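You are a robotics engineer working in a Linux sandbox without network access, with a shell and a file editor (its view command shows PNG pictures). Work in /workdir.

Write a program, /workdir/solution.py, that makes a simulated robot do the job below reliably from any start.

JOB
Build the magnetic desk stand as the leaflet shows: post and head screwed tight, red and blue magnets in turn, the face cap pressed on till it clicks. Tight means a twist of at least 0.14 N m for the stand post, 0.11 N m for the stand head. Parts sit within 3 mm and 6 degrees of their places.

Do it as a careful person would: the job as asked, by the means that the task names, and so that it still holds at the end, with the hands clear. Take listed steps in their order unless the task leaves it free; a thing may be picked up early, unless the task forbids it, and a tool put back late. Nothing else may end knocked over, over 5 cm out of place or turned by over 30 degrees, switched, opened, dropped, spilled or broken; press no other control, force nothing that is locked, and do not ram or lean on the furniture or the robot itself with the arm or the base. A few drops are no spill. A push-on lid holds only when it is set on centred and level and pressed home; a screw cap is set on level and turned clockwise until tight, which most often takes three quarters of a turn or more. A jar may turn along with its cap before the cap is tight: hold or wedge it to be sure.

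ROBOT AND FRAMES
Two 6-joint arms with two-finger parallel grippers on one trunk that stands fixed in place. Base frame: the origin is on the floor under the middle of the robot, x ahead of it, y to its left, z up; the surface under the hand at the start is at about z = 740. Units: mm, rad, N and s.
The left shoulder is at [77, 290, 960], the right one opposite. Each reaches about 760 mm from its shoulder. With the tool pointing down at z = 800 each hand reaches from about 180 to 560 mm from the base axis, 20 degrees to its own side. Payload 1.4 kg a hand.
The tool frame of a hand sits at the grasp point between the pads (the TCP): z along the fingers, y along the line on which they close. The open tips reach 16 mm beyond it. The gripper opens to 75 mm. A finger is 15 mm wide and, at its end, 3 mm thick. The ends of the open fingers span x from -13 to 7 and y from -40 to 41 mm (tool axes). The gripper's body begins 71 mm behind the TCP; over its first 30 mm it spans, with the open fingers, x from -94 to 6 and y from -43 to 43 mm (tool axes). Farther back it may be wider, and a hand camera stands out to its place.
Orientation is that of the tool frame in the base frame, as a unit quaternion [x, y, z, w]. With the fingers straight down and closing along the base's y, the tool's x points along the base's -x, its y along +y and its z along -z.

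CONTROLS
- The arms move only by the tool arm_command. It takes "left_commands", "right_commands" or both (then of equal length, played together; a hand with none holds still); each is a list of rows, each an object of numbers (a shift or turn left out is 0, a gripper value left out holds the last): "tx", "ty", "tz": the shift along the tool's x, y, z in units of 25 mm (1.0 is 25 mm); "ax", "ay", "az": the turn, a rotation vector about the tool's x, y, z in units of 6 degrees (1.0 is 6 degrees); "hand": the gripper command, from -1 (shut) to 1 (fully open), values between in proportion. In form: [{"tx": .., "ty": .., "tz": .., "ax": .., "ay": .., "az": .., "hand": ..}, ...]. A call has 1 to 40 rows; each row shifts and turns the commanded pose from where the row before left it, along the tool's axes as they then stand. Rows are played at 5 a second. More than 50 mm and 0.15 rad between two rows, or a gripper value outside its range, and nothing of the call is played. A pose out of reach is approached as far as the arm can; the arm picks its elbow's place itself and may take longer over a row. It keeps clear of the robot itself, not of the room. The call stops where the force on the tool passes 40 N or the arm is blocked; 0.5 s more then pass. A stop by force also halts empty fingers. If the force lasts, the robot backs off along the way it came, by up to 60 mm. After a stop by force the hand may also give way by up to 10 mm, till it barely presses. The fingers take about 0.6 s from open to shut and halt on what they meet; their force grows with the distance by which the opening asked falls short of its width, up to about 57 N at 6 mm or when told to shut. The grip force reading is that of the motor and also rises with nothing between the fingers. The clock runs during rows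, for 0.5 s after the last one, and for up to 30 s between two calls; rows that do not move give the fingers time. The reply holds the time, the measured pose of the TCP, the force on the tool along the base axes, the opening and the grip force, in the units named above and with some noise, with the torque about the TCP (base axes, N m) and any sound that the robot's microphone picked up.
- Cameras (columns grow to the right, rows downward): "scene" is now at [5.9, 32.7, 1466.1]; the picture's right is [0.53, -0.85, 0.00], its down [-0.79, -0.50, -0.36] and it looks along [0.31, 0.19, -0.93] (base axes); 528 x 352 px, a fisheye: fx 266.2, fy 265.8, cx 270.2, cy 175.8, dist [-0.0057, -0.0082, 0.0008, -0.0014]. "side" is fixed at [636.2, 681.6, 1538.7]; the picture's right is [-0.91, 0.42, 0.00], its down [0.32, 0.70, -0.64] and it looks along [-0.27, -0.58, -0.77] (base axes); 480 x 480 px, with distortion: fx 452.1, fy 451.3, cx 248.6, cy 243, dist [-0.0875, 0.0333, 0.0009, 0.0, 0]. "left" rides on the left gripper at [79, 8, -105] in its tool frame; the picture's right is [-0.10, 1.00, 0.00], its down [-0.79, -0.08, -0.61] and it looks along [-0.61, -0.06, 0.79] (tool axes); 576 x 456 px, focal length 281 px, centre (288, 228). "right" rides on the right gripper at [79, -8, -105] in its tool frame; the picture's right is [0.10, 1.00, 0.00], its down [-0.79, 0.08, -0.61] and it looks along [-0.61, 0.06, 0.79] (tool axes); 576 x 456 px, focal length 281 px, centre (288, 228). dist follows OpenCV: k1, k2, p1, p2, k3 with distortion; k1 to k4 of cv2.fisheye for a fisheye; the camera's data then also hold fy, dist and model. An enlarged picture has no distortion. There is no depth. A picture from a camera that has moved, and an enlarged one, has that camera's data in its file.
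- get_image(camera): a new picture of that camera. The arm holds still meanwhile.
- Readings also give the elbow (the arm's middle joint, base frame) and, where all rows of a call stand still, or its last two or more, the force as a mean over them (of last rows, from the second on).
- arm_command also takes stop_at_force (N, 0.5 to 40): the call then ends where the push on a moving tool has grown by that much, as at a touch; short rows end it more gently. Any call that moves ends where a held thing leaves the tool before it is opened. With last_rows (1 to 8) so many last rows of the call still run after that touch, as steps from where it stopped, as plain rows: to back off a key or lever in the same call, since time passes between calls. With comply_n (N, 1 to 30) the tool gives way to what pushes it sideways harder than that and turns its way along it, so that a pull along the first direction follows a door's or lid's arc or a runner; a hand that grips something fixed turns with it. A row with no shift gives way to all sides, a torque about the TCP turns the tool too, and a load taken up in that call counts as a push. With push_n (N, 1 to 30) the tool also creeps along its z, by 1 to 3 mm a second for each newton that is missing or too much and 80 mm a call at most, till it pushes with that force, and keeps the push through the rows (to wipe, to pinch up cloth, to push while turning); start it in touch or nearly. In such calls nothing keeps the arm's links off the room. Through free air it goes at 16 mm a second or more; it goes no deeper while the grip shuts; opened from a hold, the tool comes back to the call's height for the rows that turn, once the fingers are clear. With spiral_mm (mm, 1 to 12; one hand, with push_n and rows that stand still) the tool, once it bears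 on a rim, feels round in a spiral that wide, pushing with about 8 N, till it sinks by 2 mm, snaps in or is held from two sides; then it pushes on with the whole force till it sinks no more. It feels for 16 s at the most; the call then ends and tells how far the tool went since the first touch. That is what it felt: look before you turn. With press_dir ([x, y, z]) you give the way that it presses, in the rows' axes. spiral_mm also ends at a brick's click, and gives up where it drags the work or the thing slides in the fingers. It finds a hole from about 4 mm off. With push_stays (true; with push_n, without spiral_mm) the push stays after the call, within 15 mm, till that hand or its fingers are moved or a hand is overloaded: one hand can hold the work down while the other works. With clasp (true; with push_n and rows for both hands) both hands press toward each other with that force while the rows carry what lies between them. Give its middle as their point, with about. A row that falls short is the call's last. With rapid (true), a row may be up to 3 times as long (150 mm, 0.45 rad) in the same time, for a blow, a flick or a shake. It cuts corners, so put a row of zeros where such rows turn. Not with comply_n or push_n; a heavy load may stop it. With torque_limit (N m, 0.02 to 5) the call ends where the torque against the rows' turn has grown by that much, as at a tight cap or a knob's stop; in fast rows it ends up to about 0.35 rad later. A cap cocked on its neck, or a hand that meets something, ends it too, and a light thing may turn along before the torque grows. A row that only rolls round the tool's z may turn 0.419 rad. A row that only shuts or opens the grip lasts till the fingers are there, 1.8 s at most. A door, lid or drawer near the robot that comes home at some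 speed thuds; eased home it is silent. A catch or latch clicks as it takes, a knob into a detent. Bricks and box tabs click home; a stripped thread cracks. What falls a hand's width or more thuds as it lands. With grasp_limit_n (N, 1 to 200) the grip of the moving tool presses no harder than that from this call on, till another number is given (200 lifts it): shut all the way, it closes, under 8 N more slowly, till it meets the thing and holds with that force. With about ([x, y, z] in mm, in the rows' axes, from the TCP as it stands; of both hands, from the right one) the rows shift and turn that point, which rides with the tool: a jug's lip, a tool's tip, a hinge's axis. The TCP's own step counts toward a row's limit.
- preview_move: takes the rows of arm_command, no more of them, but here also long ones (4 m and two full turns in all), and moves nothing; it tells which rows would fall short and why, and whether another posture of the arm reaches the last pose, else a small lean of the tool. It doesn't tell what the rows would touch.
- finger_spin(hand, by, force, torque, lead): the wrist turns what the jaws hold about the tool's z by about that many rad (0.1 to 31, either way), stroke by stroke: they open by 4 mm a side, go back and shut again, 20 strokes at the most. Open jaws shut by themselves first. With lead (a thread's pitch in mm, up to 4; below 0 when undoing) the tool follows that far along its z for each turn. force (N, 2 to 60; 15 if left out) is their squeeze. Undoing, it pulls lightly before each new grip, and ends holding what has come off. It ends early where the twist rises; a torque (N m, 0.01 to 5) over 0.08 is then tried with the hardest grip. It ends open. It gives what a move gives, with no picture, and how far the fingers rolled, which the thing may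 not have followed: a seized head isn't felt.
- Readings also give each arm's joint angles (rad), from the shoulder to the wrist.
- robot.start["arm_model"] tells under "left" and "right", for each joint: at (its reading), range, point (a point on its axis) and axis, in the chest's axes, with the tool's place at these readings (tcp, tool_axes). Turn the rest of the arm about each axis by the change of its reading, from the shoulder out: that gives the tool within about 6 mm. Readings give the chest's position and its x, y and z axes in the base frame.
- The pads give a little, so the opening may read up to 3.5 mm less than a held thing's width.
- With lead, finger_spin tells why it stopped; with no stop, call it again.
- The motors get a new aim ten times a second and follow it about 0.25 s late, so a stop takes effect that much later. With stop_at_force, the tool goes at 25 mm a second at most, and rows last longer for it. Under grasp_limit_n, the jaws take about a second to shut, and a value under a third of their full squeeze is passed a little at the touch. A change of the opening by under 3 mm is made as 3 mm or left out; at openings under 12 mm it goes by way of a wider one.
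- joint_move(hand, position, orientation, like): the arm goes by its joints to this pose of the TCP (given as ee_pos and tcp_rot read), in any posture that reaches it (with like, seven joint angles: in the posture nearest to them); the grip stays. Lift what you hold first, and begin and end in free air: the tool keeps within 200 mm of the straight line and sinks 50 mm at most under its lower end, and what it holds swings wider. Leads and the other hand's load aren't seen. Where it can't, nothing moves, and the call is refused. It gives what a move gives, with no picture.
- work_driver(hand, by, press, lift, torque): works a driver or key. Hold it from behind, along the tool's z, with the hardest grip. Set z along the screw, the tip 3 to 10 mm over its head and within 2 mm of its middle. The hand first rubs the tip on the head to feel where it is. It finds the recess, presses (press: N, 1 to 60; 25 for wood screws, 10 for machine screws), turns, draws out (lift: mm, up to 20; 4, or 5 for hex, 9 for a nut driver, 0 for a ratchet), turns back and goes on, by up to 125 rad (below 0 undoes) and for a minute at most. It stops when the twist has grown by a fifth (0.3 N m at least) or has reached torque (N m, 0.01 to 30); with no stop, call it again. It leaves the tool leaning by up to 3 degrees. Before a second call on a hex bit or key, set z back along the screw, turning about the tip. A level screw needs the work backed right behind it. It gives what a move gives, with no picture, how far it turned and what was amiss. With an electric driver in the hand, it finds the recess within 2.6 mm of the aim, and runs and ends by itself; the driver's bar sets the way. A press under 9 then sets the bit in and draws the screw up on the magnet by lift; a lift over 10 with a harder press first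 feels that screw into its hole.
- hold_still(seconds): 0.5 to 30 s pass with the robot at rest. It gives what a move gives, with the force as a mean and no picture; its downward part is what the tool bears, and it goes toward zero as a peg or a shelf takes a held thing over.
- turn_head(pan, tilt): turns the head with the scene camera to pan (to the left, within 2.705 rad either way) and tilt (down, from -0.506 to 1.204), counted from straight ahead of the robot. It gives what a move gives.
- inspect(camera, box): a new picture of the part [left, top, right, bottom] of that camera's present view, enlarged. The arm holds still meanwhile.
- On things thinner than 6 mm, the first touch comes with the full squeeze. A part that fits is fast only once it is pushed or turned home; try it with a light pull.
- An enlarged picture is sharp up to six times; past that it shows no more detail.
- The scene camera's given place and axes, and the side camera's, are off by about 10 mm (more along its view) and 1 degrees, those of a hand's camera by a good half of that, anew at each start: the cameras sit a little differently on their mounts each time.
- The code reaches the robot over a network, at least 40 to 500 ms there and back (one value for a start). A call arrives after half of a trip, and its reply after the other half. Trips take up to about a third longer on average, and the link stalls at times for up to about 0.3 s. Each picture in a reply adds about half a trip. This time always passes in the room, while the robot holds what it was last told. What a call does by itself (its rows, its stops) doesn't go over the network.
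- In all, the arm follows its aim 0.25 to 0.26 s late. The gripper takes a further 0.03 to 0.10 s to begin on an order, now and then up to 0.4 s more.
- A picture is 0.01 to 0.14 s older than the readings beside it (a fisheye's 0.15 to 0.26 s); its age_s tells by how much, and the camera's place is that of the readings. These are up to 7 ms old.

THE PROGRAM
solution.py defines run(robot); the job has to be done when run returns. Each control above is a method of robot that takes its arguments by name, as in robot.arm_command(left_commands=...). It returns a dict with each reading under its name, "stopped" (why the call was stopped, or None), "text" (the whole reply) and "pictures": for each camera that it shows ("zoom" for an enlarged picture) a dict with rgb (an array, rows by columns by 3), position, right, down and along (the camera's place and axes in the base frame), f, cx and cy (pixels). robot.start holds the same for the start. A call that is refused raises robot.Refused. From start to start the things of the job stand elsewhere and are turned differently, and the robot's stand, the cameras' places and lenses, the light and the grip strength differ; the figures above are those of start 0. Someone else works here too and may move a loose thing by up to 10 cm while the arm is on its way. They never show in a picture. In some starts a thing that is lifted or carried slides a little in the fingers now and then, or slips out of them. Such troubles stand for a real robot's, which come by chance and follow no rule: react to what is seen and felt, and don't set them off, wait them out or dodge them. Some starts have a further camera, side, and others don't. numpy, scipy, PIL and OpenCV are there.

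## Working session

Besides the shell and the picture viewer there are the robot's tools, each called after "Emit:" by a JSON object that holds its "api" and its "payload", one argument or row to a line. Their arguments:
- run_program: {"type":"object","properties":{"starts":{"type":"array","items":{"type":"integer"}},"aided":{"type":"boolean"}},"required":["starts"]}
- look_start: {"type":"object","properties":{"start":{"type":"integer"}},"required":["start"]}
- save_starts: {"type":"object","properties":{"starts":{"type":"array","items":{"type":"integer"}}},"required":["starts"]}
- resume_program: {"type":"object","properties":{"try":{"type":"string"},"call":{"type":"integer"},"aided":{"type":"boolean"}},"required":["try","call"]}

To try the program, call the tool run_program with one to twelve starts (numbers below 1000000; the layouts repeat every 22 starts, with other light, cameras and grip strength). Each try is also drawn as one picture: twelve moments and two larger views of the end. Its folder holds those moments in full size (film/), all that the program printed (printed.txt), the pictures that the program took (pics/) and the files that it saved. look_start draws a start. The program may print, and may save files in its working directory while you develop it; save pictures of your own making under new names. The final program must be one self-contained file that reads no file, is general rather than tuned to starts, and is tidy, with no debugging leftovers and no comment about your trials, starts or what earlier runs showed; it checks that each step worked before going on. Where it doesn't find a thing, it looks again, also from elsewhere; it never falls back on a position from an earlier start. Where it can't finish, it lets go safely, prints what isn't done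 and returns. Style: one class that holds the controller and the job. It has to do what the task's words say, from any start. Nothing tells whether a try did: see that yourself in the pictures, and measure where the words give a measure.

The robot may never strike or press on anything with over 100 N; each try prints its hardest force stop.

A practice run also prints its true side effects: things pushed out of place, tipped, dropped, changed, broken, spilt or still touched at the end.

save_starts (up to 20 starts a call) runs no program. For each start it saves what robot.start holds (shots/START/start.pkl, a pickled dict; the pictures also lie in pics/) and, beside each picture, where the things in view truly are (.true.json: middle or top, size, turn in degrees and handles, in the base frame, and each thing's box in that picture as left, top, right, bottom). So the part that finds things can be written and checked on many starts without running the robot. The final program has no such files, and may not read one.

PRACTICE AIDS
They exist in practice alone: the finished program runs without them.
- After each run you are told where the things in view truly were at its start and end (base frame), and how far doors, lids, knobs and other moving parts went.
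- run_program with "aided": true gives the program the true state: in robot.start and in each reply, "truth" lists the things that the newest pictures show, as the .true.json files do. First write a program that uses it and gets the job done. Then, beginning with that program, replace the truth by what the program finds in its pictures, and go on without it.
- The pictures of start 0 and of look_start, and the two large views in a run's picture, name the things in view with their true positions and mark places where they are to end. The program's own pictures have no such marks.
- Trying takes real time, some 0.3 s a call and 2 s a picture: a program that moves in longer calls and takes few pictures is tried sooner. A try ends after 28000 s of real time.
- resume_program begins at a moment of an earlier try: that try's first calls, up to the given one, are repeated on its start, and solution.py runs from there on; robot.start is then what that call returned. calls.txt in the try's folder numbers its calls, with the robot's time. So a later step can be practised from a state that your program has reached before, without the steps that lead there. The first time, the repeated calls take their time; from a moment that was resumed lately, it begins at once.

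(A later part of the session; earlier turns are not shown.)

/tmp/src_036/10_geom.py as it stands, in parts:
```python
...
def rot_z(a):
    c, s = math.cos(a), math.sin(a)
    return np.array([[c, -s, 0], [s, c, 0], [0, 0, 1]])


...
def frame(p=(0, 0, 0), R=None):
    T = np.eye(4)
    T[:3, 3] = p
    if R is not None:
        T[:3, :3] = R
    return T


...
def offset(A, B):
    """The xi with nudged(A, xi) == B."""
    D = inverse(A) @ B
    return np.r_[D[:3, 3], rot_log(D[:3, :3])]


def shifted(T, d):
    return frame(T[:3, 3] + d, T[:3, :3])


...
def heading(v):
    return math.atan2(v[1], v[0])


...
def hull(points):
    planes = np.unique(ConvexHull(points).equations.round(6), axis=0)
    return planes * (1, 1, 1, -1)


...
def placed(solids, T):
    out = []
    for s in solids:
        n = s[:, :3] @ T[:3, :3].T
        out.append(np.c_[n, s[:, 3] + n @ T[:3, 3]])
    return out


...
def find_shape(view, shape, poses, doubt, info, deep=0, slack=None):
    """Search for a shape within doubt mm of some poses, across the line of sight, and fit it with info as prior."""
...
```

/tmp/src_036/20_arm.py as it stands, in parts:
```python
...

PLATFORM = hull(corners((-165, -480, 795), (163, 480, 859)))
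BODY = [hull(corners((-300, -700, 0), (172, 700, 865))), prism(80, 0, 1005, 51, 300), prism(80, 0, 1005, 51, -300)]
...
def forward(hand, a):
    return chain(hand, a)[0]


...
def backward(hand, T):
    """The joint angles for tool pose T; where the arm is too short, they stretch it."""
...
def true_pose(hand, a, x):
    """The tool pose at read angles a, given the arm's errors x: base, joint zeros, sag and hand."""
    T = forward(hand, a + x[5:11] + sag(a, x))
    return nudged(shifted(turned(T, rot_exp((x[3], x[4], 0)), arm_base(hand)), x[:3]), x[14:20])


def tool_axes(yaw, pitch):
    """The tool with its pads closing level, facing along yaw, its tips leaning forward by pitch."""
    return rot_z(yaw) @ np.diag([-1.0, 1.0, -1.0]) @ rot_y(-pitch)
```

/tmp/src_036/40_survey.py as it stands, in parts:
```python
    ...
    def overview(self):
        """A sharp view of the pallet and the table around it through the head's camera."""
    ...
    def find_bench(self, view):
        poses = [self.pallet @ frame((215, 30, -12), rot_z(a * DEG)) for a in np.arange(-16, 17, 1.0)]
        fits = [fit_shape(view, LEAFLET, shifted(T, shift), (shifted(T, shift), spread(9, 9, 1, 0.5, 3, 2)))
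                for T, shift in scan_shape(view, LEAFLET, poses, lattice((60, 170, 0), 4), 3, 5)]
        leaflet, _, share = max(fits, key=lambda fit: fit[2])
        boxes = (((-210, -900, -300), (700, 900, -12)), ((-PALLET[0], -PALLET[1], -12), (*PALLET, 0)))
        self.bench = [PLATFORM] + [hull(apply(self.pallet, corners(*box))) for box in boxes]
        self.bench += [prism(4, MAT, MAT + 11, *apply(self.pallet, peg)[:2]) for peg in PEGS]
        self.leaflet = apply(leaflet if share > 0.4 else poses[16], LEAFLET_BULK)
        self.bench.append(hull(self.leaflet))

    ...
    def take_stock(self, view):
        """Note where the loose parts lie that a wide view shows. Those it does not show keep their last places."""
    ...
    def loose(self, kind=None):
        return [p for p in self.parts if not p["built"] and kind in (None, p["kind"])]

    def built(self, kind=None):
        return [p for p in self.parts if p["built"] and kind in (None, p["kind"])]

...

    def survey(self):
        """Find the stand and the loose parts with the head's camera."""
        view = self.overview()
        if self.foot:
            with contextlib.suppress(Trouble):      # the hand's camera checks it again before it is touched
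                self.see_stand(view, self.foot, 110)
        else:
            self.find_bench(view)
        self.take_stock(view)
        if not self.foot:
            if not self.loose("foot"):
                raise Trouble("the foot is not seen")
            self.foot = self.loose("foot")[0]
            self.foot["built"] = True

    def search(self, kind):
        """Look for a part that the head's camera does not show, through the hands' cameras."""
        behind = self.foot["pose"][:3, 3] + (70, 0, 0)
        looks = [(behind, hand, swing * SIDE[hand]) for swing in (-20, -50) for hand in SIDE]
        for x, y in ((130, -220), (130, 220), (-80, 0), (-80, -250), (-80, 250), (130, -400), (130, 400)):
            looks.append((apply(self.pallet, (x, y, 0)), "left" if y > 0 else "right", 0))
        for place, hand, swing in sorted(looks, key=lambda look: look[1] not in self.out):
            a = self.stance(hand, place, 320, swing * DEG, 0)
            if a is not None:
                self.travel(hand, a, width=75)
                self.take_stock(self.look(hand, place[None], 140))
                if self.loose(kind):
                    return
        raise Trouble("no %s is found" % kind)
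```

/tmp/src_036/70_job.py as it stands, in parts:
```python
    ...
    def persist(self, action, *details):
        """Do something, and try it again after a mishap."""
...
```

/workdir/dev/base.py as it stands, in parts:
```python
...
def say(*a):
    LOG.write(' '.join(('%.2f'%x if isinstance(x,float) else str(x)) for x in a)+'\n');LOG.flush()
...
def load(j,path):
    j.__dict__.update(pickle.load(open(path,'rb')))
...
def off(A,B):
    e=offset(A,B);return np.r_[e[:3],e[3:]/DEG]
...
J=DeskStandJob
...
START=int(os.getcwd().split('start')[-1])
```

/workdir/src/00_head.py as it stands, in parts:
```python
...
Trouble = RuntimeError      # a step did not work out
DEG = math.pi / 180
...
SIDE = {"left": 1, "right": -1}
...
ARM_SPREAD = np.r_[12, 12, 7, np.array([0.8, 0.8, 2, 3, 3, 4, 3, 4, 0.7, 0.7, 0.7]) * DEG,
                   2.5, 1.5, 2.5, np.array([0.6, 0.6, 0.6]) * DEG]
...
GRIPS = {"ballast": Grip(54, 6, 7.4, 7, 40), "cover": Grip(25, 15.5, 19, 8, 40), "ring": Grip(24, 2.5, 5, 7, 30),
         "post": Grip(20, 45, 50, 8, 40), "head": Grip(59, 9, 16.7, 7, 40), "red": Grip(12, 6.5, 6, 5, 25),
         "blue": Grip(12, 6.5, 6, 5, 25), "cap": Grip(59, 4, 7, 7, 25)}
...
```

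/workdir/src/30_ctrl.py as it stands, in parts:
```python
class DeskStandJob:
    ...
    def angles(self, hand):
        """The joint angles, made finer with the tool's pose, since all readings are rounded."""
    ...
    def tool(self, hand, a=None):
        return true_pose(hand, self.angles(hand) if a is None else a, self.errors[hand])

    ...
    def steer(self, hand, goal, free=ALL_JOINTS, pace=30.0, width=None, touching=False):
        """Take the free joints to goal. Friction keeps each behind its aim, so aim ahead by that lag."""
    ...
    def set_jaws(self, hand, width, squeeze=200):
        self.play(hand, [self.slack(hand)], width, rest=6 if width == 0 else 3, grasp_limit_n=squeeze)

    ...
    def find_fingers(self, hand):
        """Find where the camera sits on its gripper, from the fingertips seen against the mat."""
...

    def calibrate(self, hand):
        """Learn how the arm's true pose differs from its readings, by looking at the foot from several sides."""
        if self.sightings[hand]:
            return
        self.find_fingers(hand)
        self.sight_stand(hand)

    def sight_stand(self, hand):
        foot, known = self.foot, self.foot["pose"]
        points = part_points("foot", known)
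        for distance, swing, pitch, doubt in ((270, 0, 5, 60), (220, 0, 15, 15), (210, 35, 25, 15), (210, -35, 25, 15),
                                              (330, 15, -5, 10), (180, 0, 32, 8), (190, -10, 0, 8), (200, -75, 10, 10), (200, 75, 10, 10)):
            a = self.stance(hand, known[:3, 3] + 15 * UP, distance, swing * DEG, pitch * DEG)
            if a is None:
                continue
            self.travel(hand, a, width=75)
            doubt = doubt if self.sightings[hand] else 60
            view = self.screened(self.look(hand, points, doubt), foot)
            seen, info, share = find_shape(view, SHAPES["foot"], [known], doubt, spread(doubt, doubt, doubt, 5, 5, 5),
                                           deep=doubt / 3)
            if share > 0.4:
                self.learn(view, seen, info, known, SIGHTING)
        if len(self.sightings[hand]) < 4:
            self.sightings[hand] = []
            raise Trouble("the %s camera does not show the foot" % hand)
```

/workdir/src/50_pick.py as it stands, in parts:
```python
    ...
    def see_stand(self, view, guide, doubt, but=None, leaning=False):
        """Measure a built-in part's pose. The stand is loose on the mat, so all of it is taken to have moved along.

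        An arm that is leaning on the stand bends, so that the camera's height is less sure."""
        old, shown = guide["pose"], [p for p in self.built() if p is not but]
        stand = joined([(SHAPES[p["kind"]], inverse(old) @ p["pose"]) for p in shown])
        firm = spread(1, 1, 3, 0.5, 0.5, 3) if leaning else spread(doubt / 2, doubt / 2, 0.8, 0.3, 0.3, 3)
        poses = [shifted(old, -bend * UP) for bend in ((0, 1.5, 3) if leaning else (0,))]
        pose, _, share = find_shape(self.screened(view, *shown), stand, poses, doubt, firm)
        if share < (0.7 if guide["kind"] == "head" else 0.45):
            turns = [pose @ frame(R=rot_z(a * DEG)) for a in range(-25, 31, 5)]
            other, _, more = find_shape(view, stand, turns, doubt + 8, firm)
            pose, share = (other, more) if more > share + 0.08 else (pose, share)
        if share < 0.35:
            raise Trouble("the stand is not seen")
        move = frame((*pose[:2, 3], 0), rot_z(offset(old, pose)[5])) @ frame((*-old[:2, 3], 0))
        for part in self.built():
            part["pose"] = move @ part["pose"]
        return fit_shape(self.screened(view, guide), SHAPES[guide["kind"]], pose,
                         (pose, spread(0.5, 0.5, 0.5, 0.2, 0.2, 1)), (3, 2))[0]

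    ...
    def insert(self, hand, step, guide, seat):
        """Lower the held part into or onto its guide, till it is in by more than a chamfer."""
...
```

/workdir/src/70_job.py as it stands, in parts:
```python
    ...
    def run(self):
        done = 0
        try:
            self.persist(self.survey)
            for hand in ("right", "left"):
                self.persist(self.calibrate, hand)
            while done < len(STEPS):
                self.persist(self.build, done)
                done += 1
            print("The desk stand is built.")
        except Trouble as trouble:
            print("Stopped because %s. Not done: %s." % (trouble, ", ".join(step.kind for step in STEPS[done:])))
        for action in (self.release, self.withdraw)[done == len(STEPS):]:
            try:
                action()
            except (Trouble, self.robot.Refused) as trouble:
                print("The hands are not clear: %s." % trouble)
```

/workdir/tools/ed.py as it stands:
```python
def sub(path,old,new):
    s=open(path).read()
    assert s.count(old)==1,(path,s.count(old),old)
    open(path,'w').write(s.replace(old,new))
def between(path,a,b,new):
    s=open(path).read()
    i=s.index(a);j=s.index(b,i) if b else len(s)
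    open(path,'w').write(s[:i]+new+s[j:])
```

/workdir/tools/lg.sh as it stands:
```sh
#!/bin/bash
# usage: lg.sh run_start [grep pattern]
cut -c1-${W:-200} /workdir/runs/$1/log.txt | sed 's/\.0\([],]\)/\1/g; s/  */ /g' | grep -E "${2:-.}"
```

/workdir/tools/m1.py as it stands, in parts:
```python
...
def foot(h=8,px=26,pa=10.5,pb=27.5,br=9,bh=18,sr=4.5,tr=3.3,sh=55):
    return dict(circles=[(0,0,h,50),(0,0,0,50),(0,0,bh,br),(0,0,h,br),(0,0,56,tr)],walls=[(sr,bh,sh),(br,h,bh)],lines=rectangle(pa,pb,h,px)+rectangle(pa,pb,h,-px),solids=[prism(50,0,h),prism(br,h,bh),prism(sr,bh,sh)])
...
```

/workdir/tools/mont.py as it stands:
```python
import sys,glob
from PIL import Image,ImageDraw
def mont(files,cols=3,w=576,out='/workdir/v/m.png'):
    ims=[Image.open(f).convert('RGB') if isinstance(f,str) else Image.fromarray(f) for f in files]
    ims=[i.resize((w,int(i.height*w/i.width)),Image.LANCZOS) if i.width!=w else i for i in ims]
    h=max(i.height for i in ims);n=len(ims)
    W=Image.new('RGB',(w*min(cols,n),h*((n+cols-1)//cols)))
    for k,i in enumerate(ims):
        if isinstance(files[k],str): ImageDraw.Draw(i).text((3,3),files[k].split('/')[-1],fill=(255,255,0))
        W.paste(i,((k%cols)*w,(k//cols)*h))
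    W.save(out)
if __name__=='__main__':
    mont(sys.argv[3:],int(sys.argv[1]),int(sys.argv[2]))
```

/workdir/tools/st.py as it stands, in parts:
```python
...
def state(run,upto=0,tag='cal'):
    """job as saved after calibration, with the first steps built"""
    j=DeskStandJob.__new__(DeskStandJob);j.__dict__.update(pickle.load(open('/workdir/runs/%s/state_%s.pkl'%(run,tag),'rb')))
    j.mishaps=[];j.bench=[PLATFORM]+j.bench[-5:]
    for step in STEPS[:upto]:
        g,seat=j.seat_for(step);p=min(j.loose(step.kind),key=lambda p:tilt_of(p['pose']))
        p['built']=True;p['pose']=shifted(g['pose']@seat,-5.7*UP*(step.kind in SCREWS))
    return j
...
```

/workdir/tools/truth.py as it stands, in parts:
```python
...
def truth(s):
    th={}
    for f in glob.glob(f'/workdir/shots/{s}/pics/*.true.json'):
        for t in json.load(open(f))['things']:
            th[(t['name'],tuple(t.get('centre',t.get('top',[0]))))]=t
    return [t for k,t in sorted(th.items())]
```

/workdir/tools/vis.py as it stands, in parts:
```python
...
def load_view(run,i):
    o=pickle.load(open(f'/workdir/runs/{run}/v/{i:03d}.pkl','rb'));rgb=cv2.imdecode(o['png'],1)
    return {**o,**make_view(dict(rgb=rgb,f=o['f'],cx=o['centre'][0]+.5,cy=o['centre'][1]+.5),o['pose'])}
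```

```bash
cd /workdir && cat > tools/t2.py <<'E'
import sys;sys.path.insert(0,'/workdir/tools')
from st import *
for f in sorted(glob.glob('/workdir/runs/03[5-9]*/state_cal.pkl')):
    S=pickle.load(open(f,'rb'));n=int(f.split('start')[1].split('/')[0])
    c=[t['centre'] for t in truth(n%22) if t['name']=='desk stand pallet'][0]
    print(f.split('/')[3],(S['pallet'][:2,3]-c[:2]).round(),'%.1f'%(heading(S['pallet'][:3,0])/DEG),S['errors']['left'][:3].round(),S['errors']['right'][:3].round(),[ (true_pose(h,a,S['errors'][h])-forward(h,a))[:3,3].round() for h in SIDE for a in [backward(h,frame((260,0,780),tool_axes(-SIDE[h]*.5,0)))]])
E
python3 tools/t2.py | sed 's/array//g; s/  */ /g'; cat tools/st.py | head -40
```

```text
035_start10 [ -2. -10.] -0.8 [18. -6. -3.] [11. -5. -1.] [([ 5., 7., -3.]), ([ 7., -25., -1.])]
035_start14 [11. -4.] 0.1 [14. -1. 0.] [24. -4. -1.] [([13., 0., -3.]), ([ 18., -14., -4.])]
035_start2 [ 9. 13.] 0.1 [30. 11. -2.] [11. 9. 1.] [([20., 30., -0.]), ([ 9., 8., -2.])]
035_start20 [-15. -4.] 0.3 [-3. -2. -1.] [-15. -5. 1.] [([-9., 8., -3.]), ([-16., -5., -3.])]
035_start5 [ 3. -3.] -0.2 [ 9. -5. 1.] [-3. 1. 1.] [([ 8., 3., -3.]), ([ 5., -2., -3.])]
036_start10 [ -2. -10.] -0.7 [20. -7. -2.] [12. -8. -1.] [([ 5., 7., -3.]), ([ 7., -26., -1.])]
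036_start24 [ -5. -12.] 0.2 [ 15. -14. -2.] [ -4. -15. -1.] [([ 6., 6., -1.]), ([ -6., -16., -2.])]
036_start27 [10. -8.] 0.6 [ 14. -11. 0.] [10. -8. 1.] [([16., -3., -2.]), ([13., -8., -4.])]
036_start36 [-6. 1.] -0.9 [0. 8. 1.] [ 0. 6. -4.] [([-5., 6., -3.]), ([ 1., -7., -4.])]
036_start37 [ 1. -1.] 0.7 [-0. 5. 0.] [-19. -0. 4.] [([-1., 1., -2.]), ([-6., 16., -2.])]
037_start28 [-8. 3.] 0.0 [-4. 3. 1.] [-24. 7. 1.] [([-6., 8., -2.]), ([-13., 18., -4.])]
037_start30 [31. 7.] 0.5 [35. 4. -1.] [31. 10. 1.] [([38., 9., -1.]), ([33., 2., -3.])]
037_start33 [21. 3.] 0.5 [15. 2. 1.] [15. -2. 1.] [([20., 0., -2.]), ([18., 7., -3.])]
037_start35 [-11. 11.] -0.3 [ 2. 18. -1.] [-7. 17. 2.] [([-8., 25., -2.]), ([-5., 3., -2.])]
037_start38 [-13. 7.] 0.1 [12. 9. -1.] [-10. 5. 1.] [([-2., 30., -1.]), ([-13., 2., -3.])]
import sys;sys.path.insert(0,'/workdir/tools')
from plan import *
def state(run,upto=0,tag='cal'):
    """job as saved after calibration, with the first steps built"""
    j=DeskStandJob.__new__(DeskStandJob);j.__dict__.update(pickle.load(open('/workdir/runs/%s/state_%s.pkl'%(run,tag),'rb')))
    j.mishaps=[];j.bench=[PLATFORM]+j.bench[-5:]
    for step in STEPS[:upto]:
        g,seat=j.seat_for(step);p=min(j.loose(step.kind),key=lambda p:tilt_of(p['pose']))
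        p['built']=True;p['pose']=shifted(g['pose']@seat,-5.7*UP*(step.kind in SCREWS))
    return j
def why(j,h,T,w,solids):
    a=j.solve(h,T)
    bad=np.where((a<JOINT_LOW+.12)|(a>JOINT_HIGH-.12))[0]
    if len(bad):return 'j%d'%bad[0]
    if body_room(h,a,w)<=0:return 'B'
    if not j.within_reach(h,a,.12,w):return 'b'
    c=j.awkwardness(h,T,w,solids)
    return 'X' if c==math.inf else '%d'%c
```

```bash
cd /workdir && grep -H -B1 'TROUBLE.*left the tool' runs/*/log.txt | grep TROUBLE | sed 's/:TROUBLE.*one / /' | cut -c1-100; grep -H 'TROUBLE.*not where' runs/*/log.txt | cut -c1-100 | head -20; python3 - <<'E'
import sys;sys.path.insert(0,'tools')
from ed import *
sub('src/40_survey.py','self.bench = [PLATFORM] + [hull(','self.bench = [hull(')
between('src/40_survey.py','    def survey(self):','    def search(','''    def survey(self):
        """Find the stand and the loose parts with the head's camera."""
        view = self.overview()
        if not self.bench:
            self.find_bench(view)
        if len(self.built()) > 1:
            with contextlib.suppress(Trouble):      # the hand's camera checks it again before it is touched
                self.see_stand(view, self.foot, 110)
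        elif self.foot:
            self.foot["built"] = False
        self.take_stock(view)
        if not self.built():
            if not self.loose("foot"):
                raise Trouble("the foot is not seen")
            self.foot = self.loose("foot")[0]
            self.foot["built"] = True

''')
between('src/30_ctrl.py','    def calibrate(self, hand):','    def sight_stand','''    def calibrate(self, hand):
        """Learn how the arm's true pose differs from its readings, by looking at the foot from several sides."""
        self.sightings[hand], self.errors[hand], stood = [], 0 * ARM_SPREAD, self.foot["pose"][:3, 3]
        self.find_fingers(hand)
        self.sight_foot(hand)
        self.survey()
        if np.linalg.norm(self.foot["pose"][:3, 3] - stood) > 4:
            raise Trouble("the foot has been moved")

    def place_platform(self):
        """The head's camera may have put all things some way off. The arms tell where the robot is among them."""
        T = frame((260, 0, 780), tool_axes(0, 0))
        ahead = np.mean([(self.tool(hand, backward(hand, T)) - T)[0, 3] for hand in SIDE])
        self.bench += placed([PLATFORM], frame((ahead, 0, 0)))

''')
sub('src/30_ctrl.py','def sight_stand(','def sight_foot(')
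sub('src/30_ctrl.py','''            self.sightings[hand] = []
            raise Trouble("the %s camera does not show the foot"''','''            raise Trouble("the %s camera does not show the foot"''')
sub('src/20_arm.py','(163, 480, 859)','(160, 480, 859)')
sub('src/70_job.py','''                self.persist(self.calibrate, hand)
''','''                self.persist(self.calibrate, hand)
            self.place_platform()
''')
sub('src/50_pick.py','''for a in range(-25, 31, 5)]''','''for a in (range(-25, 31, 5) if doubt < 50 else range(0, 360, 10))]''')
E
sed -n 1,200p tools/plan.py | head -40
```

```text
runs/025_start0/log.txt v28 ballast 0.85
runs/026_start0/log.txt v28 ballast 0.84
runs/026_start0/log.txt v32 ballast 0.84 ballast 0.69
runs/026_start0/log.txt v54 post 0.58
runs/029_start10/log.txt v160 cap 0.70
runs/030_start10/log.txt v30 ballast 0.82
runs/034_start10/log.txt v197 cap 0.71
runs/037_start33/log.txt v23 ballast 0.81
runs/037_start33/log.txt v154 red 0.70
runs/023_start0/log.txt:TROUBLE the ballast is not where it was # 69
runs/023_start0/log.txt:TROUBLE the ballast is not where it was # 74
runs/023_start0/log.txt:TROUBLE the ballast is not where it was # 79
runs/024_start3/log.txt:TROUBLE the ring is not where it was v61 ring 0.36
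runs/026_start10/log.txt:TROUBLE the ring is not where it was v53 ring 0.00
runs/026_start10/log.txt:TROUBLE the ring is not where it was v56 ring 0.00
runs/026_start16/log.txt:TROUBLE the ring is not where it was v49 ring 0.00
runs/026_start16/log.txt:TROUBLE the ring is not where it was v52 ring 0.00
runs/026_start16/log.txt:TROUBLE the ring is not where it was v55 ring 0.00
runs/029_start0/log.txt:TROUBLE the red is not where it was v99 red 0.11
runs/029_start10/log.txt:TROUBLE the blue is not where it was v138 red 0.07
runs/029_start10/log.txt:TROUBLE the blue is not where it was v148 red 0.24
runs/029_start7/log.txt:TROUBLE the ballast is not where it was v20 ballast 0.15
runs/029_start7/log.txt:TROUBLE the red is not where it was v125 red 0.36
runs/030_start0/log.txt:TROUBLE the cap is not where it was v163 cap 0.10
runs/030_start0/log.txt:TROUBLE the cap is not where it was v170 cap 0.08
runs/030_start0/log.txt:TROUBLE the cap is not where it was v173 cap 0.09
runs/030_start10/log.txt:TROUBLE the ballast is not where it was v26 ballast 0.19
runs/030_start10/log.txt:TROUBLE the red is not where it was v171 red 0.28
runs/030_start10/log.txt:TROUBLE the blue is not where it was v202 red 0.05
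import sys,time;sys.path.insert(0,'/workdir/tools')
from vis import *
exec(compile(''.join(open(f).read() for f in sorted(glob.glob('/workdir/src/[3-8]*.py'))),'ctrl','exec'))
KIND={'stand foot':'foot','ballast weight':'ballast','foot cover':'cover','trim ring':'ring','stand post':'post','stand head':'head','red magnet':'red','blue magnet':'blue','face cap':'cap'}
class R:pass
def job(n):
    r=R();r.start=pickle.load(open('shots/%d/start.pkl'%n,'rb'));j=DeskStandJob(r);j.out={'left'}
    for t in truth(n):
        c=np.array(t['centre'])
        if 'pallet' in t['name']:j.pallet=frame((c[0],c[1],MAT))
        if t['name'] in KIND:
            k=KIND[t['name']];yaw=t['yaw']*DEG+(math.pi/2 if k in('ballast','foot') else 0)
            T=frame((c[0],c[1],t['foot_top_z'][0]),rot_z(yaw))
            if 5<t['tilt']<175:T=shifted(resting(k,rot_z(yaw)@rot_y(90*DEG if t['tilt']>80 else 0)),(c[0],c[1],TABLE if k in COLOURS or k=='head' else MAT))
            j.parts.append(dict(kind=k,pose=T,built=k=='foot'))
    j.foot=next(p for p in j.parts if p['kind']=='foot')
    boxes=(((-210,-900,-300),(700,900,-12)),((-150,-350,-12),(150,350,0)))
    j.bench=[PLATFORM]+[hull(apply(j.pallet,corners(*b))) for b in boxes]+[prism(4,MAT,MAT+11,*apply(j.pallet,p)[:2]) for p in PEGS]
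    j.leaflet=apply(j.pallet@frame((215,30,-12)),LEAFLET_BULK);j.bench.append(hull(j.leaflet))
    return j
if __name__=='__main__':
  for n in map(int,sys.argv[1:]):
    j=job(n);out=[];t0=time.time()
    for step in STEPS:
        g,seat=j.seat_for(step)
        ws=[j.plan(p,g['pose']@seat) for p in j.loose(step.kind)]
        if not ws:out.append(step.kind+' MISSING');continue
        w=min(ws,key=lambda w:w.cost);p=w.part
        out.append('%s %s'%(step.kind[:3],'%s%d c%.0f'%(w.hand[0],round(w.pitch/DEG),w.cost) if w.hand else 'INF')+(str((p['pose'][:2,3]-j.foot['pose'][:2,3]).astype(int)) if w.cost>30 else ''))
        if w.hand:j.out={w.hand}
        p['built']=True;p['pose']=g['pose']@seat
        if step.kind in SCREWS:
            p['pose']=shifted(p['pose'],-5.7*UP)
            if step.kind=='head':p['pose']=p['pose']@frame(R=rot_z(n*17*DEG))
            out.append('/'.join('%d:%d'%(round(x[0]/DEG),round((x[1]-x[2])/DEG)) for x in [j.plan_strokes(h,p,SCREWS[step.kind].height)[-3:] for h in SIDE]))
    print(n,j.foot['pose'][:2,3].astype(int),'%.0fs'%(time.time()-t0),' | '.join(out),flush=True)
```

```bash
cd /workdir && python3 - <<'E'
import sys;sys.path.insert(0,'tools')
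from ed import *
between('src/40_survey.py','    def survey(self):','    def search(','''    def survey(self):
        """Find the stand and the loose parts with the head's camera."""
        view = self.overview()
        if self.foot:
            with contextlib.suppress(Trouble):      # the hand's camera checks it again before it is touched
                self.see_stand(view, self.foot, 110)
        else:
            self.find_bench(view)
        self.take_stock(view)
        if not self.foot:
            if not self.loose("foot"):
                raise Trouble("the foot is not seen")
            self.foot = self.loose("foot")[0]
            self.foot["built"] = True

''')
sub('src/50_pick.py','''        if share < (0.7 if guide["kind"] == "head" else 0.45):
            turns = [pose @ frame(R=rot_z(a * DEG)) for a in (range(-25, 31, 5) if doubt < 50 else range(0, 360, 10))]
            other, _, more = find_shape(view, stand, turns, doubt + 8, firm)
''','''        if doubt > 50 or share < (0.7 if guide["kind"] == "head" else 0.45):
            turns = [pose @ frame(R=rot_z(a * DEG)) for a in (range(0, 360, 8) if doubt > 50 else range(-25, 31, 5))]
            other, _, more = find_shape(view, stand, turns, min(doubt + 8, 25), firm)
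''')
E
cat > dev/t9.py <<'E'
# forced drops, to test the recovery
DROPS={23+22:{'post':0.0,'cap':0.5},25:{'head':0.5,'ring':0.6},26:{'cover':0.5,'post':0.6,'red':0.97},31:{'cap':0.9,'head':0.0,'ballast':0.95},39:{'ring':0.95,'blue':0.8,'head':0.9},40:{},41:{}}.get(START,{})
_travel=J.travel
def travel(j,h,goal,width=None):
    k=j.held and j.held['kind']
    if k in DROPS:
        f=DROPS.pop(k);legs=[]
        j.steer=lambda h,b,**kw:legs.append(b)
        _travel(j,h,goal,width);del j.steer
        if f:
            legs=[j.angles(h)]+legs;i=int(np.argmax([abs(b[0]-a[0])+abs(b[5]-a[5])+abs(b[2]-a[2]) for a,b in zip(legs,legs[1:])]))
            for b in legs[1:i+1]+[legs[i]+(legs[i+1]-legs[i])*f]:j.steer(h,b,pace=25)
        say('DROP',k,(j.tool(h)@j.held['grasp'])[:3,3].round(),'#',j.robot.n)
        j.set_jaws(h,GRIPS[k].width+5);j.set_jaws(h,0)
        raise Trouble('dropped')
    return _travel(j,h,goal,width)
J.travel=travel
E
./build.sh dev/base.py dev/t8.py dev/t9.py && cat > tools/t3.py <<'E'
import sys;sys.path.insert(0,'/workdir/tools')
from st import *
j=state('037_start30',0);v=load_view('037_start30',1) if 1 else 0
P=j.foot['pose'].copy()
for d,a in (((0,0,0),0),((60,-50,0),0),((40,70,0),70),((-20,90,0),25)):
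    j.foot['pose']=shifted(P,d)@frame(R=rot_z(a*DEG));t=time.time()
    j.see_stand(v,j.foot,110);print(offset(P,j.foot['pose']).round(2),time.time()-t)
E
grep -n 'def load_view' -A6 tools/vis.py; python3 tools/t3.py
```

```text
15:def load_views(run,idx):
16-    V=pickle.load(open(glob.glob(f'/workdir/runs/{run}*/views.pkl')[0],'rb'));out=[]
17-    for i in idx:
18-        o=V[i];v=make_view(dict(rgb=o['rgb'],f=o['f'],cx=o['centre'][0]+.5,cy=o['centre'][1]+.5),o['pose']);out.append({**o,**v})
19-    return out
20-def last_fit(v,kind):
21-    f=[f for f in v['fits'].values() if f[0]==kind][-1];v['screens']=f[4];return f[1]
--
23:def load_view(run,i):
24-    o=pickle.load(open(f'/workdir/runs/{run}/v/{i:03d}.pkl','rb'));rgb=cv2.imdecode(o['png'],1)
25-    return {**o,**make_view(dict(rgb=rgb,f=o['f'],cx=o['centre'][0]+.5,cy=o['centre'][1]+.5),o['pose'])}
[-0.12 -0.06 -0.   -0.   -0.    0.  ] 0.9902825355529785
[-0.11 -0.06 -0.   -0.   -0.    0.  ] 0.781613826751709
[-0.16 -0.09 -0.    0.    0.   -3.14] 0.7837975025177002
[-0.16 -0.08 -0.    0.    0.    0.  ] 0.6773622035980225
```

Emit:
{"api": "run_program", "payload": {
  "starts": [45,25,26,31,39]
}}

```text
start 45: the program ran to its end; ended at 1856 s after 1013 calls; force stops 0; side effects: none; picture: runs/038_start45/film.png
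truly, at the start (base frame, mm): ballast weight middle [345.0, 235.0, 759.0], turned -87.0 degrees; ballast weight middle [410.0, 235.0, 759.0], turned -94.0 degrees; foot cover middle [512.0, 409.0, 764.0], turned 100.0 degrees; trim ring middle [365.0, 365.0, 757.0], turned -90.0 degrees; red magnet middle [337.0, -135.0, 758.0], turned -90.0 degrees; blue magnet middle [433.0, -108.0, 758.0], turned 5.0 degrees; red magnet middle [556.0, 24.0, 758.0], turned 118.0 degrees; blue magnet middle [478.0, -124.0, 758.0], turned -85.0 degrees; red magnet middle [400.0, -166.0, 758.0], turned -90.0 degrees; blue magnet middle [340.0, -166.0, 758.0], turned -90.0 degrees; stand post middle [515.0, 235.0, 800.0], turned -90.0 degrees; stand head middle [541.0, -53.0, 763.0], turned -108.0 degrees; face cap middle [565.0, -218.0, 760.0], turned 143.0 degrees; desk stand pallet middle [440.0, 100.0, 751.0], turned -90.0 degrees; stand foot middle [480.0, 100.0, 780.0], turned -90.0 degrees
truly, at the end (base frame, mm): ballast weight middle [444.0, 103.0, 763.0], turned -96.0 degrees; ballast weight middle [490.0, 98.0, 763.0], turned -96.0 degrees; foot cover middle [468.0, 100.0, 774.0], turned 55.0 degrees; trim ring middle [467.0, 100.0, 792.0], turned -140.0 degrees; red magnet middle [485.0, 95.0, 907.0], turned -62.0 degrees; blue magnet middle [450.0, 104.0, 907.0], turned -44.0 degrees; red magnet middle [454.0, 87.0, 907.0], turned 107.0 degrees; blue magnet middle [472.0, 82.0, 907.0], turned -22.0 degrees; red magnet middle [464.0, 117.0, 907.0], turned -52.0 degrees; blue magnet middle [480.0, 112.0, 907.0], turned -72.0 degrees; stand post middle [468.0, 100.0, 845.0], turned -132.0 degrees; stand head middle [468.0, 100.0, 894.0], turned -107.0 degrees;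 face cap middle [468.0, 100.0, 909.0], turned -165.0 degrees
The desk stand is built.

start 25: the program ran to its end; ended at 1969 s after 974 calls; force stops 0; side effects: none; picture: runs/038_start25/film.png
truly, at the start (base frame, mm): ballast weight middle [345.0, 135.0, 759.0], turned -87.0 degrees; ballast weight middle [410.0, 135.0, 759.0], turned -94.0 degrees; foot cover middle [478.0, 293.0, 764.0], turned 71.0 degrees; trim ring middle [365.0, 265.0, 757.0], turned -90.0 degrees; red magnet middle [585.0, 34.0, 758.0], turned 152.0 degrees; blue magnet middle [335.0, 34.0, 758.0], turned 154.0 degrees; red magnet middle [508.0, -72.0, 758.0], turned -45.0 degrees; blue magnet middle [431.0, -132.0, 758.0], turned 158.0 degrees; red magnet middle [400.0, -266.0, 758.0], turned -90.0 degrees; blue magnet middle [340.0, -266.0, 758.0], turned -90.0 degrees; stand post middle [515.0, 135.0, 800.0], turned -90.0 degrees; stand head middle [486.0, -217.0, 763.0], turned 93.0 degrees; face cap middle [547.0, -291.0, 760.0], turned -90.0 degrees; desk stand pallet middle [440.0, 0.0, 751.0], turned -90.0 degrees; stand foot middle [480.0, 0.0, 780.0], turned -90.0 degrees; blue t-shirt middle [607.0, 603.0, 784.0], its own corners (two of the hem, then the upper outer ends) [[513.0, 595.0, 743.0], [617.0, 621.0, 742.0], [526.0, 478.0, 752.0], [539.0, 662.0, 741.0]], the middle of its top edge [716.0, 571.0, 744.0], 12% lying open
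truly, at the end (base frame, mm): ballast weight middle [467.0, -7.0, 763.0], turned -102.0 degrees; ballast weight middle [511.0, -17.0, 763.0], turned -102.0 degrees; foot cover middle [489.0, -12.0, 774.0], turned 25.0 degrees; trim ring middle [490.0, -12.0, 792.0], turned -84.0 degrees; red magnet middle [485.0, -30.0, 907.0], turned 149.0 degrees; blue magnet middle [472.0, -18.0, 907.0], turned 120.0 degrees; red magnet middle [507.0, -9.0, 907.0], turned -98.0 degrees; blue magnet middle [502.0, -26.0, 907.0], turned 175.0 degrees; red magnet middle [476.0, 0.0, 907.0], turned -55.0 degrees; blue magnet middle [495.0, 5.0, 907.0], turned -25.0 degrees; stand post middle [490.0, -13.0, 845.0], turned -120.0 degrees; stand head middle [490.0, -13.0, 894.0], turned 105.0 degrees; face cap middle [490.0, -13.0, 909.0], turned -41.0 degrees
The desk stand is built.

start 26: the program ran to its end; ended at 537 s after 279 calls; force stops 0; side effects: none; picture: runs/038_start26/film.png
truly, at the start (base frame, mm): ballast weight middle [345.0, 185.0, 759.0], turned -87.0 degrees; ballast weight middle [410.0, 185.0, 759.0], turned -94.0 degrees; foot cover middle [458.0, 350.0, 764.0], turned -5.0 degrees; trim ring middle [365.0, 315.0, 757.0], turned -90.0 degrees; red magnet middle [301.0, -2.0, 758.0], turned 76.0 degrees; blue magnet middle [555.0, 2.0, 758.0], turned -70.0 degrees; red magnet middle [584.0, 68.0, 758.0], turned -68.0 degrees; blue magnet middle [370.0, -103.0, 758.0], turned -26.0 degrees; red magnet middle [400.0, -216.0, 758.0], turned -90.0 degrees; blue magnet middle [340.0, -216.0, 758.0], turned -90.0 degrees; stand post middle [515.0, 185.0, 800.0], turned -90.0 degrees; stand head middle [549.0, -128.0, 763.0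], turned 178.0 degrees; face cap middle [538.0, -225.0, 760.0], turned -5.0 degrees; desk stand pallet middle [440.0, 50.0, 751.0], turned -90.0 degrees; stand foot middle [480.0, 50.0, 780.0], turned -90.0 degrees; desk stand leaflet middle [723.0, 96.0, 873.0], turned -95.0 degrees
truly, at the end (base frame, mm): ballast weight middle [502.0, 51.0, 763.0], turned -90.0 degrees; ballast weight middle [456.0, 51.0, 763.0], turned -89.0 degrees; foot cover middle [499.0, 216.0, 801.0], turned -7.0 degrees; trim ring middle [365.0, 315.0, 757.0], turned -90.0 degrees; red magnet middle [301.0, -2.0, 758.0], turned 76.0 degrees; blue magnet middle [555.0, 2.0, 758.0], turned -70.0 degrees; red magnet middle [584.0, 68.0, 758.0], turned -68.0 degrees; blue magnet middle [370.0, -103.0, 758.0], turned -26.0 degrees; red magnet middle [400.0, -216.0, 758.0], turned -90.0 degrees; blue magnet middle [340.0, -216.0, 758.0], turned -90.0 degrees; stand post middle [515.0, 184.0, 800.0], turned -91.0 degrees; stand head middle [549.0, -128.0, 763.0], turned 178.0 degrees; face cap middle [538.0, -225.0, 760.0], turned -5.0 degrees
Stopped because the cover is not where it was. Not done: cover, ring, post, head, red, red, red, blue, blue, blue, cap.

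start 31: the program ran to its end; ended at 1998 s after 1031 calls; force stops 0; side effects: none; picture: runs/038_start31/film.png
truly, at the start (base frame, mm): ballast weight middle [295.0, 185.0, 759.0], turned -87.0 degrees; ballast weight middle [360.0, 185.0, 759.0], turned -94.0 degrees; foot cover middle [418.0, 368.0, 764.0], turned 38.0 degrees; trim ring middle [315.0, 315.0, 757.0], turned -90.0 degrees; red magnet middle [496.0, -70.0, 758.0], turned -85.0 degrees; blue magnet middle [367.0, -122.0, 758.0], turned 5.0 degrees; red magnet middle [466.0, -35.0, 758.0], turned 15.0 degrees; blue magnet middle [247.0, -102.0, 758.0], turned 154.0 degrees; red magnet middle [350.0, -216.0, 758.0], turned -90.0 degrees; blue magnet middle [290.0, -216.0, 758.0], turned -90.0 degrees; stand post middle [465.0, 185.0, 800.0], turned -90.0 degrees; stand head middle [429.0, -126.0, 763.0], turned -51.0 degrees; face cap middle [520.0, -218.0, 760.0], turned -85.0 degrees; desk stand pallet middle [390.0, 50.0, 751.0], turned -90.0 degrees; stand foot middle [430.0, 50.0, 780.0], turned -90.0 degrees; desk stand leaflet middle [684.0, 69.0, 873.0], turned -94.0 degrees
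truly, at the end (base frame, mm): ballast weight middle [451.0, 50.0, 763.0], turned -95.0 degrees; ballast weight middle [406.0, 56.0, 763.0], turned -95.0 degrees; foot cover middle [429.0, 53.0, 774.0], turned -12.0 degrees; trim ring middle [429.0, 53.0, 792.0], turned -140.0 degrees; red magnet middle [435.0, 38.0, 909.0], turned -67.0 degrees; blue magnet middle [418.0, 39.0, 909.0], turned 45.0 degrees; red magnet middle [410.0, 55.0, 909.0], turned 2.0 degrees; blue magnet middle [447.0, 52.0, 908.0], turned 151.0 degrees; red magnet middle [472.0, 262.0, 758.0], turned -132.0 degrees; blue magnet middle [377.0, 256.0, 758.0], turned 89.0 degrees; stand post middle [429.0, 53.0, 845.0], turned -128.0 degrees; stand head middle [429.0, 53.0, 894.0], turned 27.0 degrees; face cap middle [475.0, 2.0, 773.0], turned 84.0 degrees; blue t-shirt middle [557.0, 653.0, 784.0], its own corners (two of the hem, then the upper outer ends) [[463.0, 645.0, 743.0], [567.0, 671.0, 742.0], [476.0, 528.0, 752.0], [489.0, 712.0, 741.0]], the middle of its top edge [666.0, 621.0, 744.0], 12% lying open
Stopped because the cap is not where it was. Not done: cap.

start 39: the program ran to its end; ended at 2095 s after 999 calls; force stops 0; side effects: none; picture: runs/038_start39/film.png
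truly, at the start (base frame, mm): ballast weight middle [295.0, 235.0, 759.0], turned -87.0 degrees; ballast weight middle [360.0, 235.0, 759.0], turned -94.0 degrees; foot cover middle [409.0, 425.0, 764.0], turned 5.0 degrees; trim ring middle [315.0, 365.0, 757.0], turned -90.0 degrees; red magnet middle [405.0, -80.0, 758.0], turned -45.0 degrees; blue magnet middle [242.0, 162.0, 758.0], turned 110.0 degrees; red magnet middle [563.0, -53.0, 746.0], turned 141.0 degrees; blue magnet middle [298.0, -35.0, 758.0], turned -172.0 degrees; red magnet middle [350.0, -166.0, 758.0], turned -90.0 degrees; blue magnet middle [290.0, -166.0, 758.0], turned -90.0 degrees; stand post middle [465.0, 235.0, 800.0], turned -90.0 degrees; stand head middle [465.0, -35.0, 763.0], turned -90.0 degrees; face cap middle [484.0, -172.0, 760.0], turned -54.0 degrees; desk stand pallet middle [390.0, 100.0, 751.0], turned -90.0 degrees; stand foot middle [430.0, 100.0, 780.0], turned -90.0 degrees; desk stand leaflet middle [701.0, 38.0, 873.0], turned -95.0 degrees
truly, at the end (base frame, mm): ballast weight middle [405.0, 104.0, 763.0], turned -96.0 degrees; ballast weight middle [450.0, 98.0, 763.0], turned -97.0 degrees; foot cover middle [428.0, 101.0, 774.0], turned -60.0 degrees; trim ring middle [428.0, 100.0, 792.0], turned 170.0 degrees; red magnet middle [420.0, 116.0, 907.0], turned -18.0 degrees; blue magnet middle [410.0, 102.0, 907.0], turned 116.0 degrees; red magnet middle [446.0, 99.0, 907.0], turned 157.0 degrees; blue magnet middle [435.0, 85.0, 907.0], turned -84.0 degrees; red magnet middle [417.0, 85.0, 907.0], turned -54.0 degrees; blue magnet middle [438.0, 115.0, 907.0], turned 102.0 degrees; stand post middle [428.0, 101.0, 845.0], turned -130.0 degrees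; stand head middle [428.0, 101.0, 894.0], turned -35.0 degrees; face cap middle [428.0, 101.0, 909.0], turned -14.0 degrees
The desk stand is built.
```

```bash
cd /workdir; for s in 45 25 26 31 39; do echo == $s; W=150 tools/lg.sh 038_start$s 'TROUBLE|!call|SETDOWN|DROP' | grep -v 'TROUBLE dropped'; W=230 tools/lg.sh 038_start$s | grep -A3 '^DROP' | grep STOCK | cut -c1-120; done
```

```text
== 45
DROP post [524. 238. 774.] # 256
SETDOWN left [366.32 63.45 752. ] # 265
DROP cap [521. -62. 946.] # 953
 !call 954 arm_command None ['heard: thud']
 !call 1009 arm_command None ['heard: snap']
STOCK v144 cap(524,-64) # 964
== 25
DROP ring [471. 135. 839.] # 242
 !call 243 arm_command None ['heard: thud']
DROP head [ 487. -113. 914.] # 513
 !call 514 arm_command None ['heard: thud']
 !call 970 arm_command None ['heard: snap']
STOCK v50 head(494,-202) cap(556,-275) post(520,150) ring(513,101) red(591,50) red(515,-56) red(409,-252) blue(439,-117)
STOCK v85 head(489,-109) cap(556,-275) red(591,50) red(515,-56) red(409,-252) blue(439,-117) blue(349,-252) blue(341,47)
== 26
DROP cover [471. 203. 871.] # 176
TROUBLE the cover is not where it was v42 cover 0.22
TROUBLE the cover is not where it was v45 cover 0.16
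TROUBLE the cover is not where it was v48 cover 0.21
TROUBLE the cover is not where it was v51 cover 0.14
TROUBLE the cover is not where it was v54 cover 0.23
TROUBLE the cover is not where it was v57 cover 0.19
TROUBLE the cover is not where it was v60 cover 0.17
TROUBLE the cover is not where it was v60 cover 0.17
STOCK v41 cover(467,41) head(544,-135) cap(534,-232) post(296,78)t89 ring(359,306) red(579,60) red(396,-224) red(296,-10
== 31
DROP ballast [399. 48. 808.] # 104
DROP head [ 426. -142. 774.] # 461
DROP cap [438. 7. 945.] # 926
 !call 927 arm_command None ['heard: thud']
TROUBLE the cap is not where it was v151 cap 0.12
 !call 953 arm_command None ['heard: thud, thud']
TROUBLE the cap is not where it was v154 cap 0.12
TROUBLE the cap is not where it was v157 cap 0.11
TROUBLE the cap is not where it was v160 cap 0.11
TROUBLE the cap is not where it was v163 cap 0.11
TROUBLE the cap is not where it was v166 cap 0.11
TROUBLE the cap is not where it was v169 cap 0.11
TROUBLE the cap is not where it was v169 cap 0.11
STOCK v29 cover(423,353) head(426,-139) cap(515,-233) ballast(400,49) ballast(297,172) post(467,170) ring(320,302) red(4
STOCK v83 head(447,-114)t35 cap(515,-233) red(494,-85) red(464,-49) red(346,-228) blue(364,-135) blue(245,-113) blue(286
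STOCK v150 cap(523,41)t16 # 937
== 39
TROUBLE the ballast is not where it was v30 ballast 0.07
DROP ring [429. 120. 840.] # 194
TROUBLE the hand cannot be lined up v51 ring 0.81
DROP head [434. 97. 905.] # 470
DROP blue [388. 71. 939.] # 786
 !call 787 arm_command None ['heard: thud']
SETDOWN right [388.9 -81. 757.88] # 888
SETDOWN right [272.69 -39.78 753.22] # 916
 !call 995 arm_command None ['heard: snap']
STOCK v49 head(467,-30) cap(489,-167) post(461,239) ring(389,214) red(565,-46) red(408,-76) red(355,-164) blue(295,-165)
STOCK v88 head(471,-10) cap(489,-167) red(565,-47) red(408,-76) red(355,-164) blue(295,-165) blue(300,-34) blue(240,161)
STOCK v135 cap(489,-167) blue(300,-34) blue(240,162) blue(283,-22)t90 # 797
```

```bash
cd /workdir && python3 tools/mont.py 2 640 runs/038_start26/v/041.jpg runs/038_start31/v/150.jpg runs/038_start39/v/049.jpg runs/038_start39/v/051.jpg; W=170 tools/lg.sh 038_start45 | grep -A6 'DROP post' | cut -c1-150;  W=170 tools/lg.sh 038_start39 | grep -A12 'DROP ring' | cut -c1-130; W=170 tools/lg.sh 038_start31 | grep -A12 'DROP cap' | cut -c1-130
```

```text
DROP post [524. 238. 774.] # 256
TROUBLE dropped v52 post 0.73
 release post z 17.1 [-3, 3.5, 11.5]
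SETDOWN left [366.32 63.45 752. ] # 265
STOCK v54 head(546,-49) cap(570,-215) post(366,59) red(562,27) red(405,-162) red(342,-131) blue(484,-120) blue(439,-104) blue(345,-162) # 274
 see v55 post 0.64 [366.35 59.86 751.93] tilt 0.10
 see v56 post 0.71 [365.95 60.38 751.82] tilt 0.13
DROP ring [429. 120. 840.] # 194
TROUBLE dropped v47 ring 0.84
STOCK v49 head(467,-30) cap(489,-167) post(461,239) ring(389,214) red(565,-46) red(408,-76) red(355,-164) blue(295,-165) blue(300,
 see v50 ring 0.85 [388.85 216.3 751.28] tilt 0.05
 see v51 ring 0.81 [388.84 216.12 751.41] tilt 0.08
TROUBLE the hand cannot be lined up v51 ring 0.81
STOCK v53 head(467,-30) cap(489,-167) post(461,239) ring(389,214) red(565,-46) red(408,-76) red(355,-164) blue(295,-165) blue(300,
 see v54 ring 0.83 [388.65 214.02 751.24] tilt 0.02
 see v55 ring 0.85 [388.86 213.84 751.32] tilt 0.05
PICK ring left cost 12.31 pitch 10 lean 0 at [389. 215. 751.] calls 15 open 22.90 grasp [ 2.16 0. 19.21] # 253
 watch v56 ring 0.92 stand 0.64 foot 0.77 guide [ 0. -0.1 -0.19] held [-0.11 1.3 36.34 -0.37 -0.76 0.11] grasp [ 1.87 -0. 19.18]
 watch v57 ring 0.91 stand 0.62 foot 0.73 guide [-0.04 -0.08 0.21] held [ 1.92 -1.13 28.22 -0.42 -1.03 -0.07] grasp [ 1.86 0.02 19
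 watch v58 ring 0.92 stand 0.63 foot 0.74 guide [ 0.14 0.05 -0.74] held [-1.25 0.54 13.54 0.58 0.67 -0.09] grasp [ 1.87 0.03 19.2 
DROP cap [438. 7. 945.] # 926
 !call 927 arm_command None ['heard: thud']
TROUBLE dropped v148 cap 0.70
STOCK v150 cap(523,41)t16 # 937
TROUBLE the cap is not where it was v151 cap 0.12
STOCK v153 cap(522,39)t16 # 951
 !call 953 arm_command None ['heard: thud, thud']
TROUBLE the cap is not where it was v154 cap 0.12
STOCK v156 cap(521,40)t16 # 965
TROUBLE the cap is not where it was v157 cap 0.11
STOCK v159 cap(521,40)t16 # 979
TROUBLE the cap is not where it was v160 cap 0.11
STOCK v162 cap(521,40)t16 # 993
```

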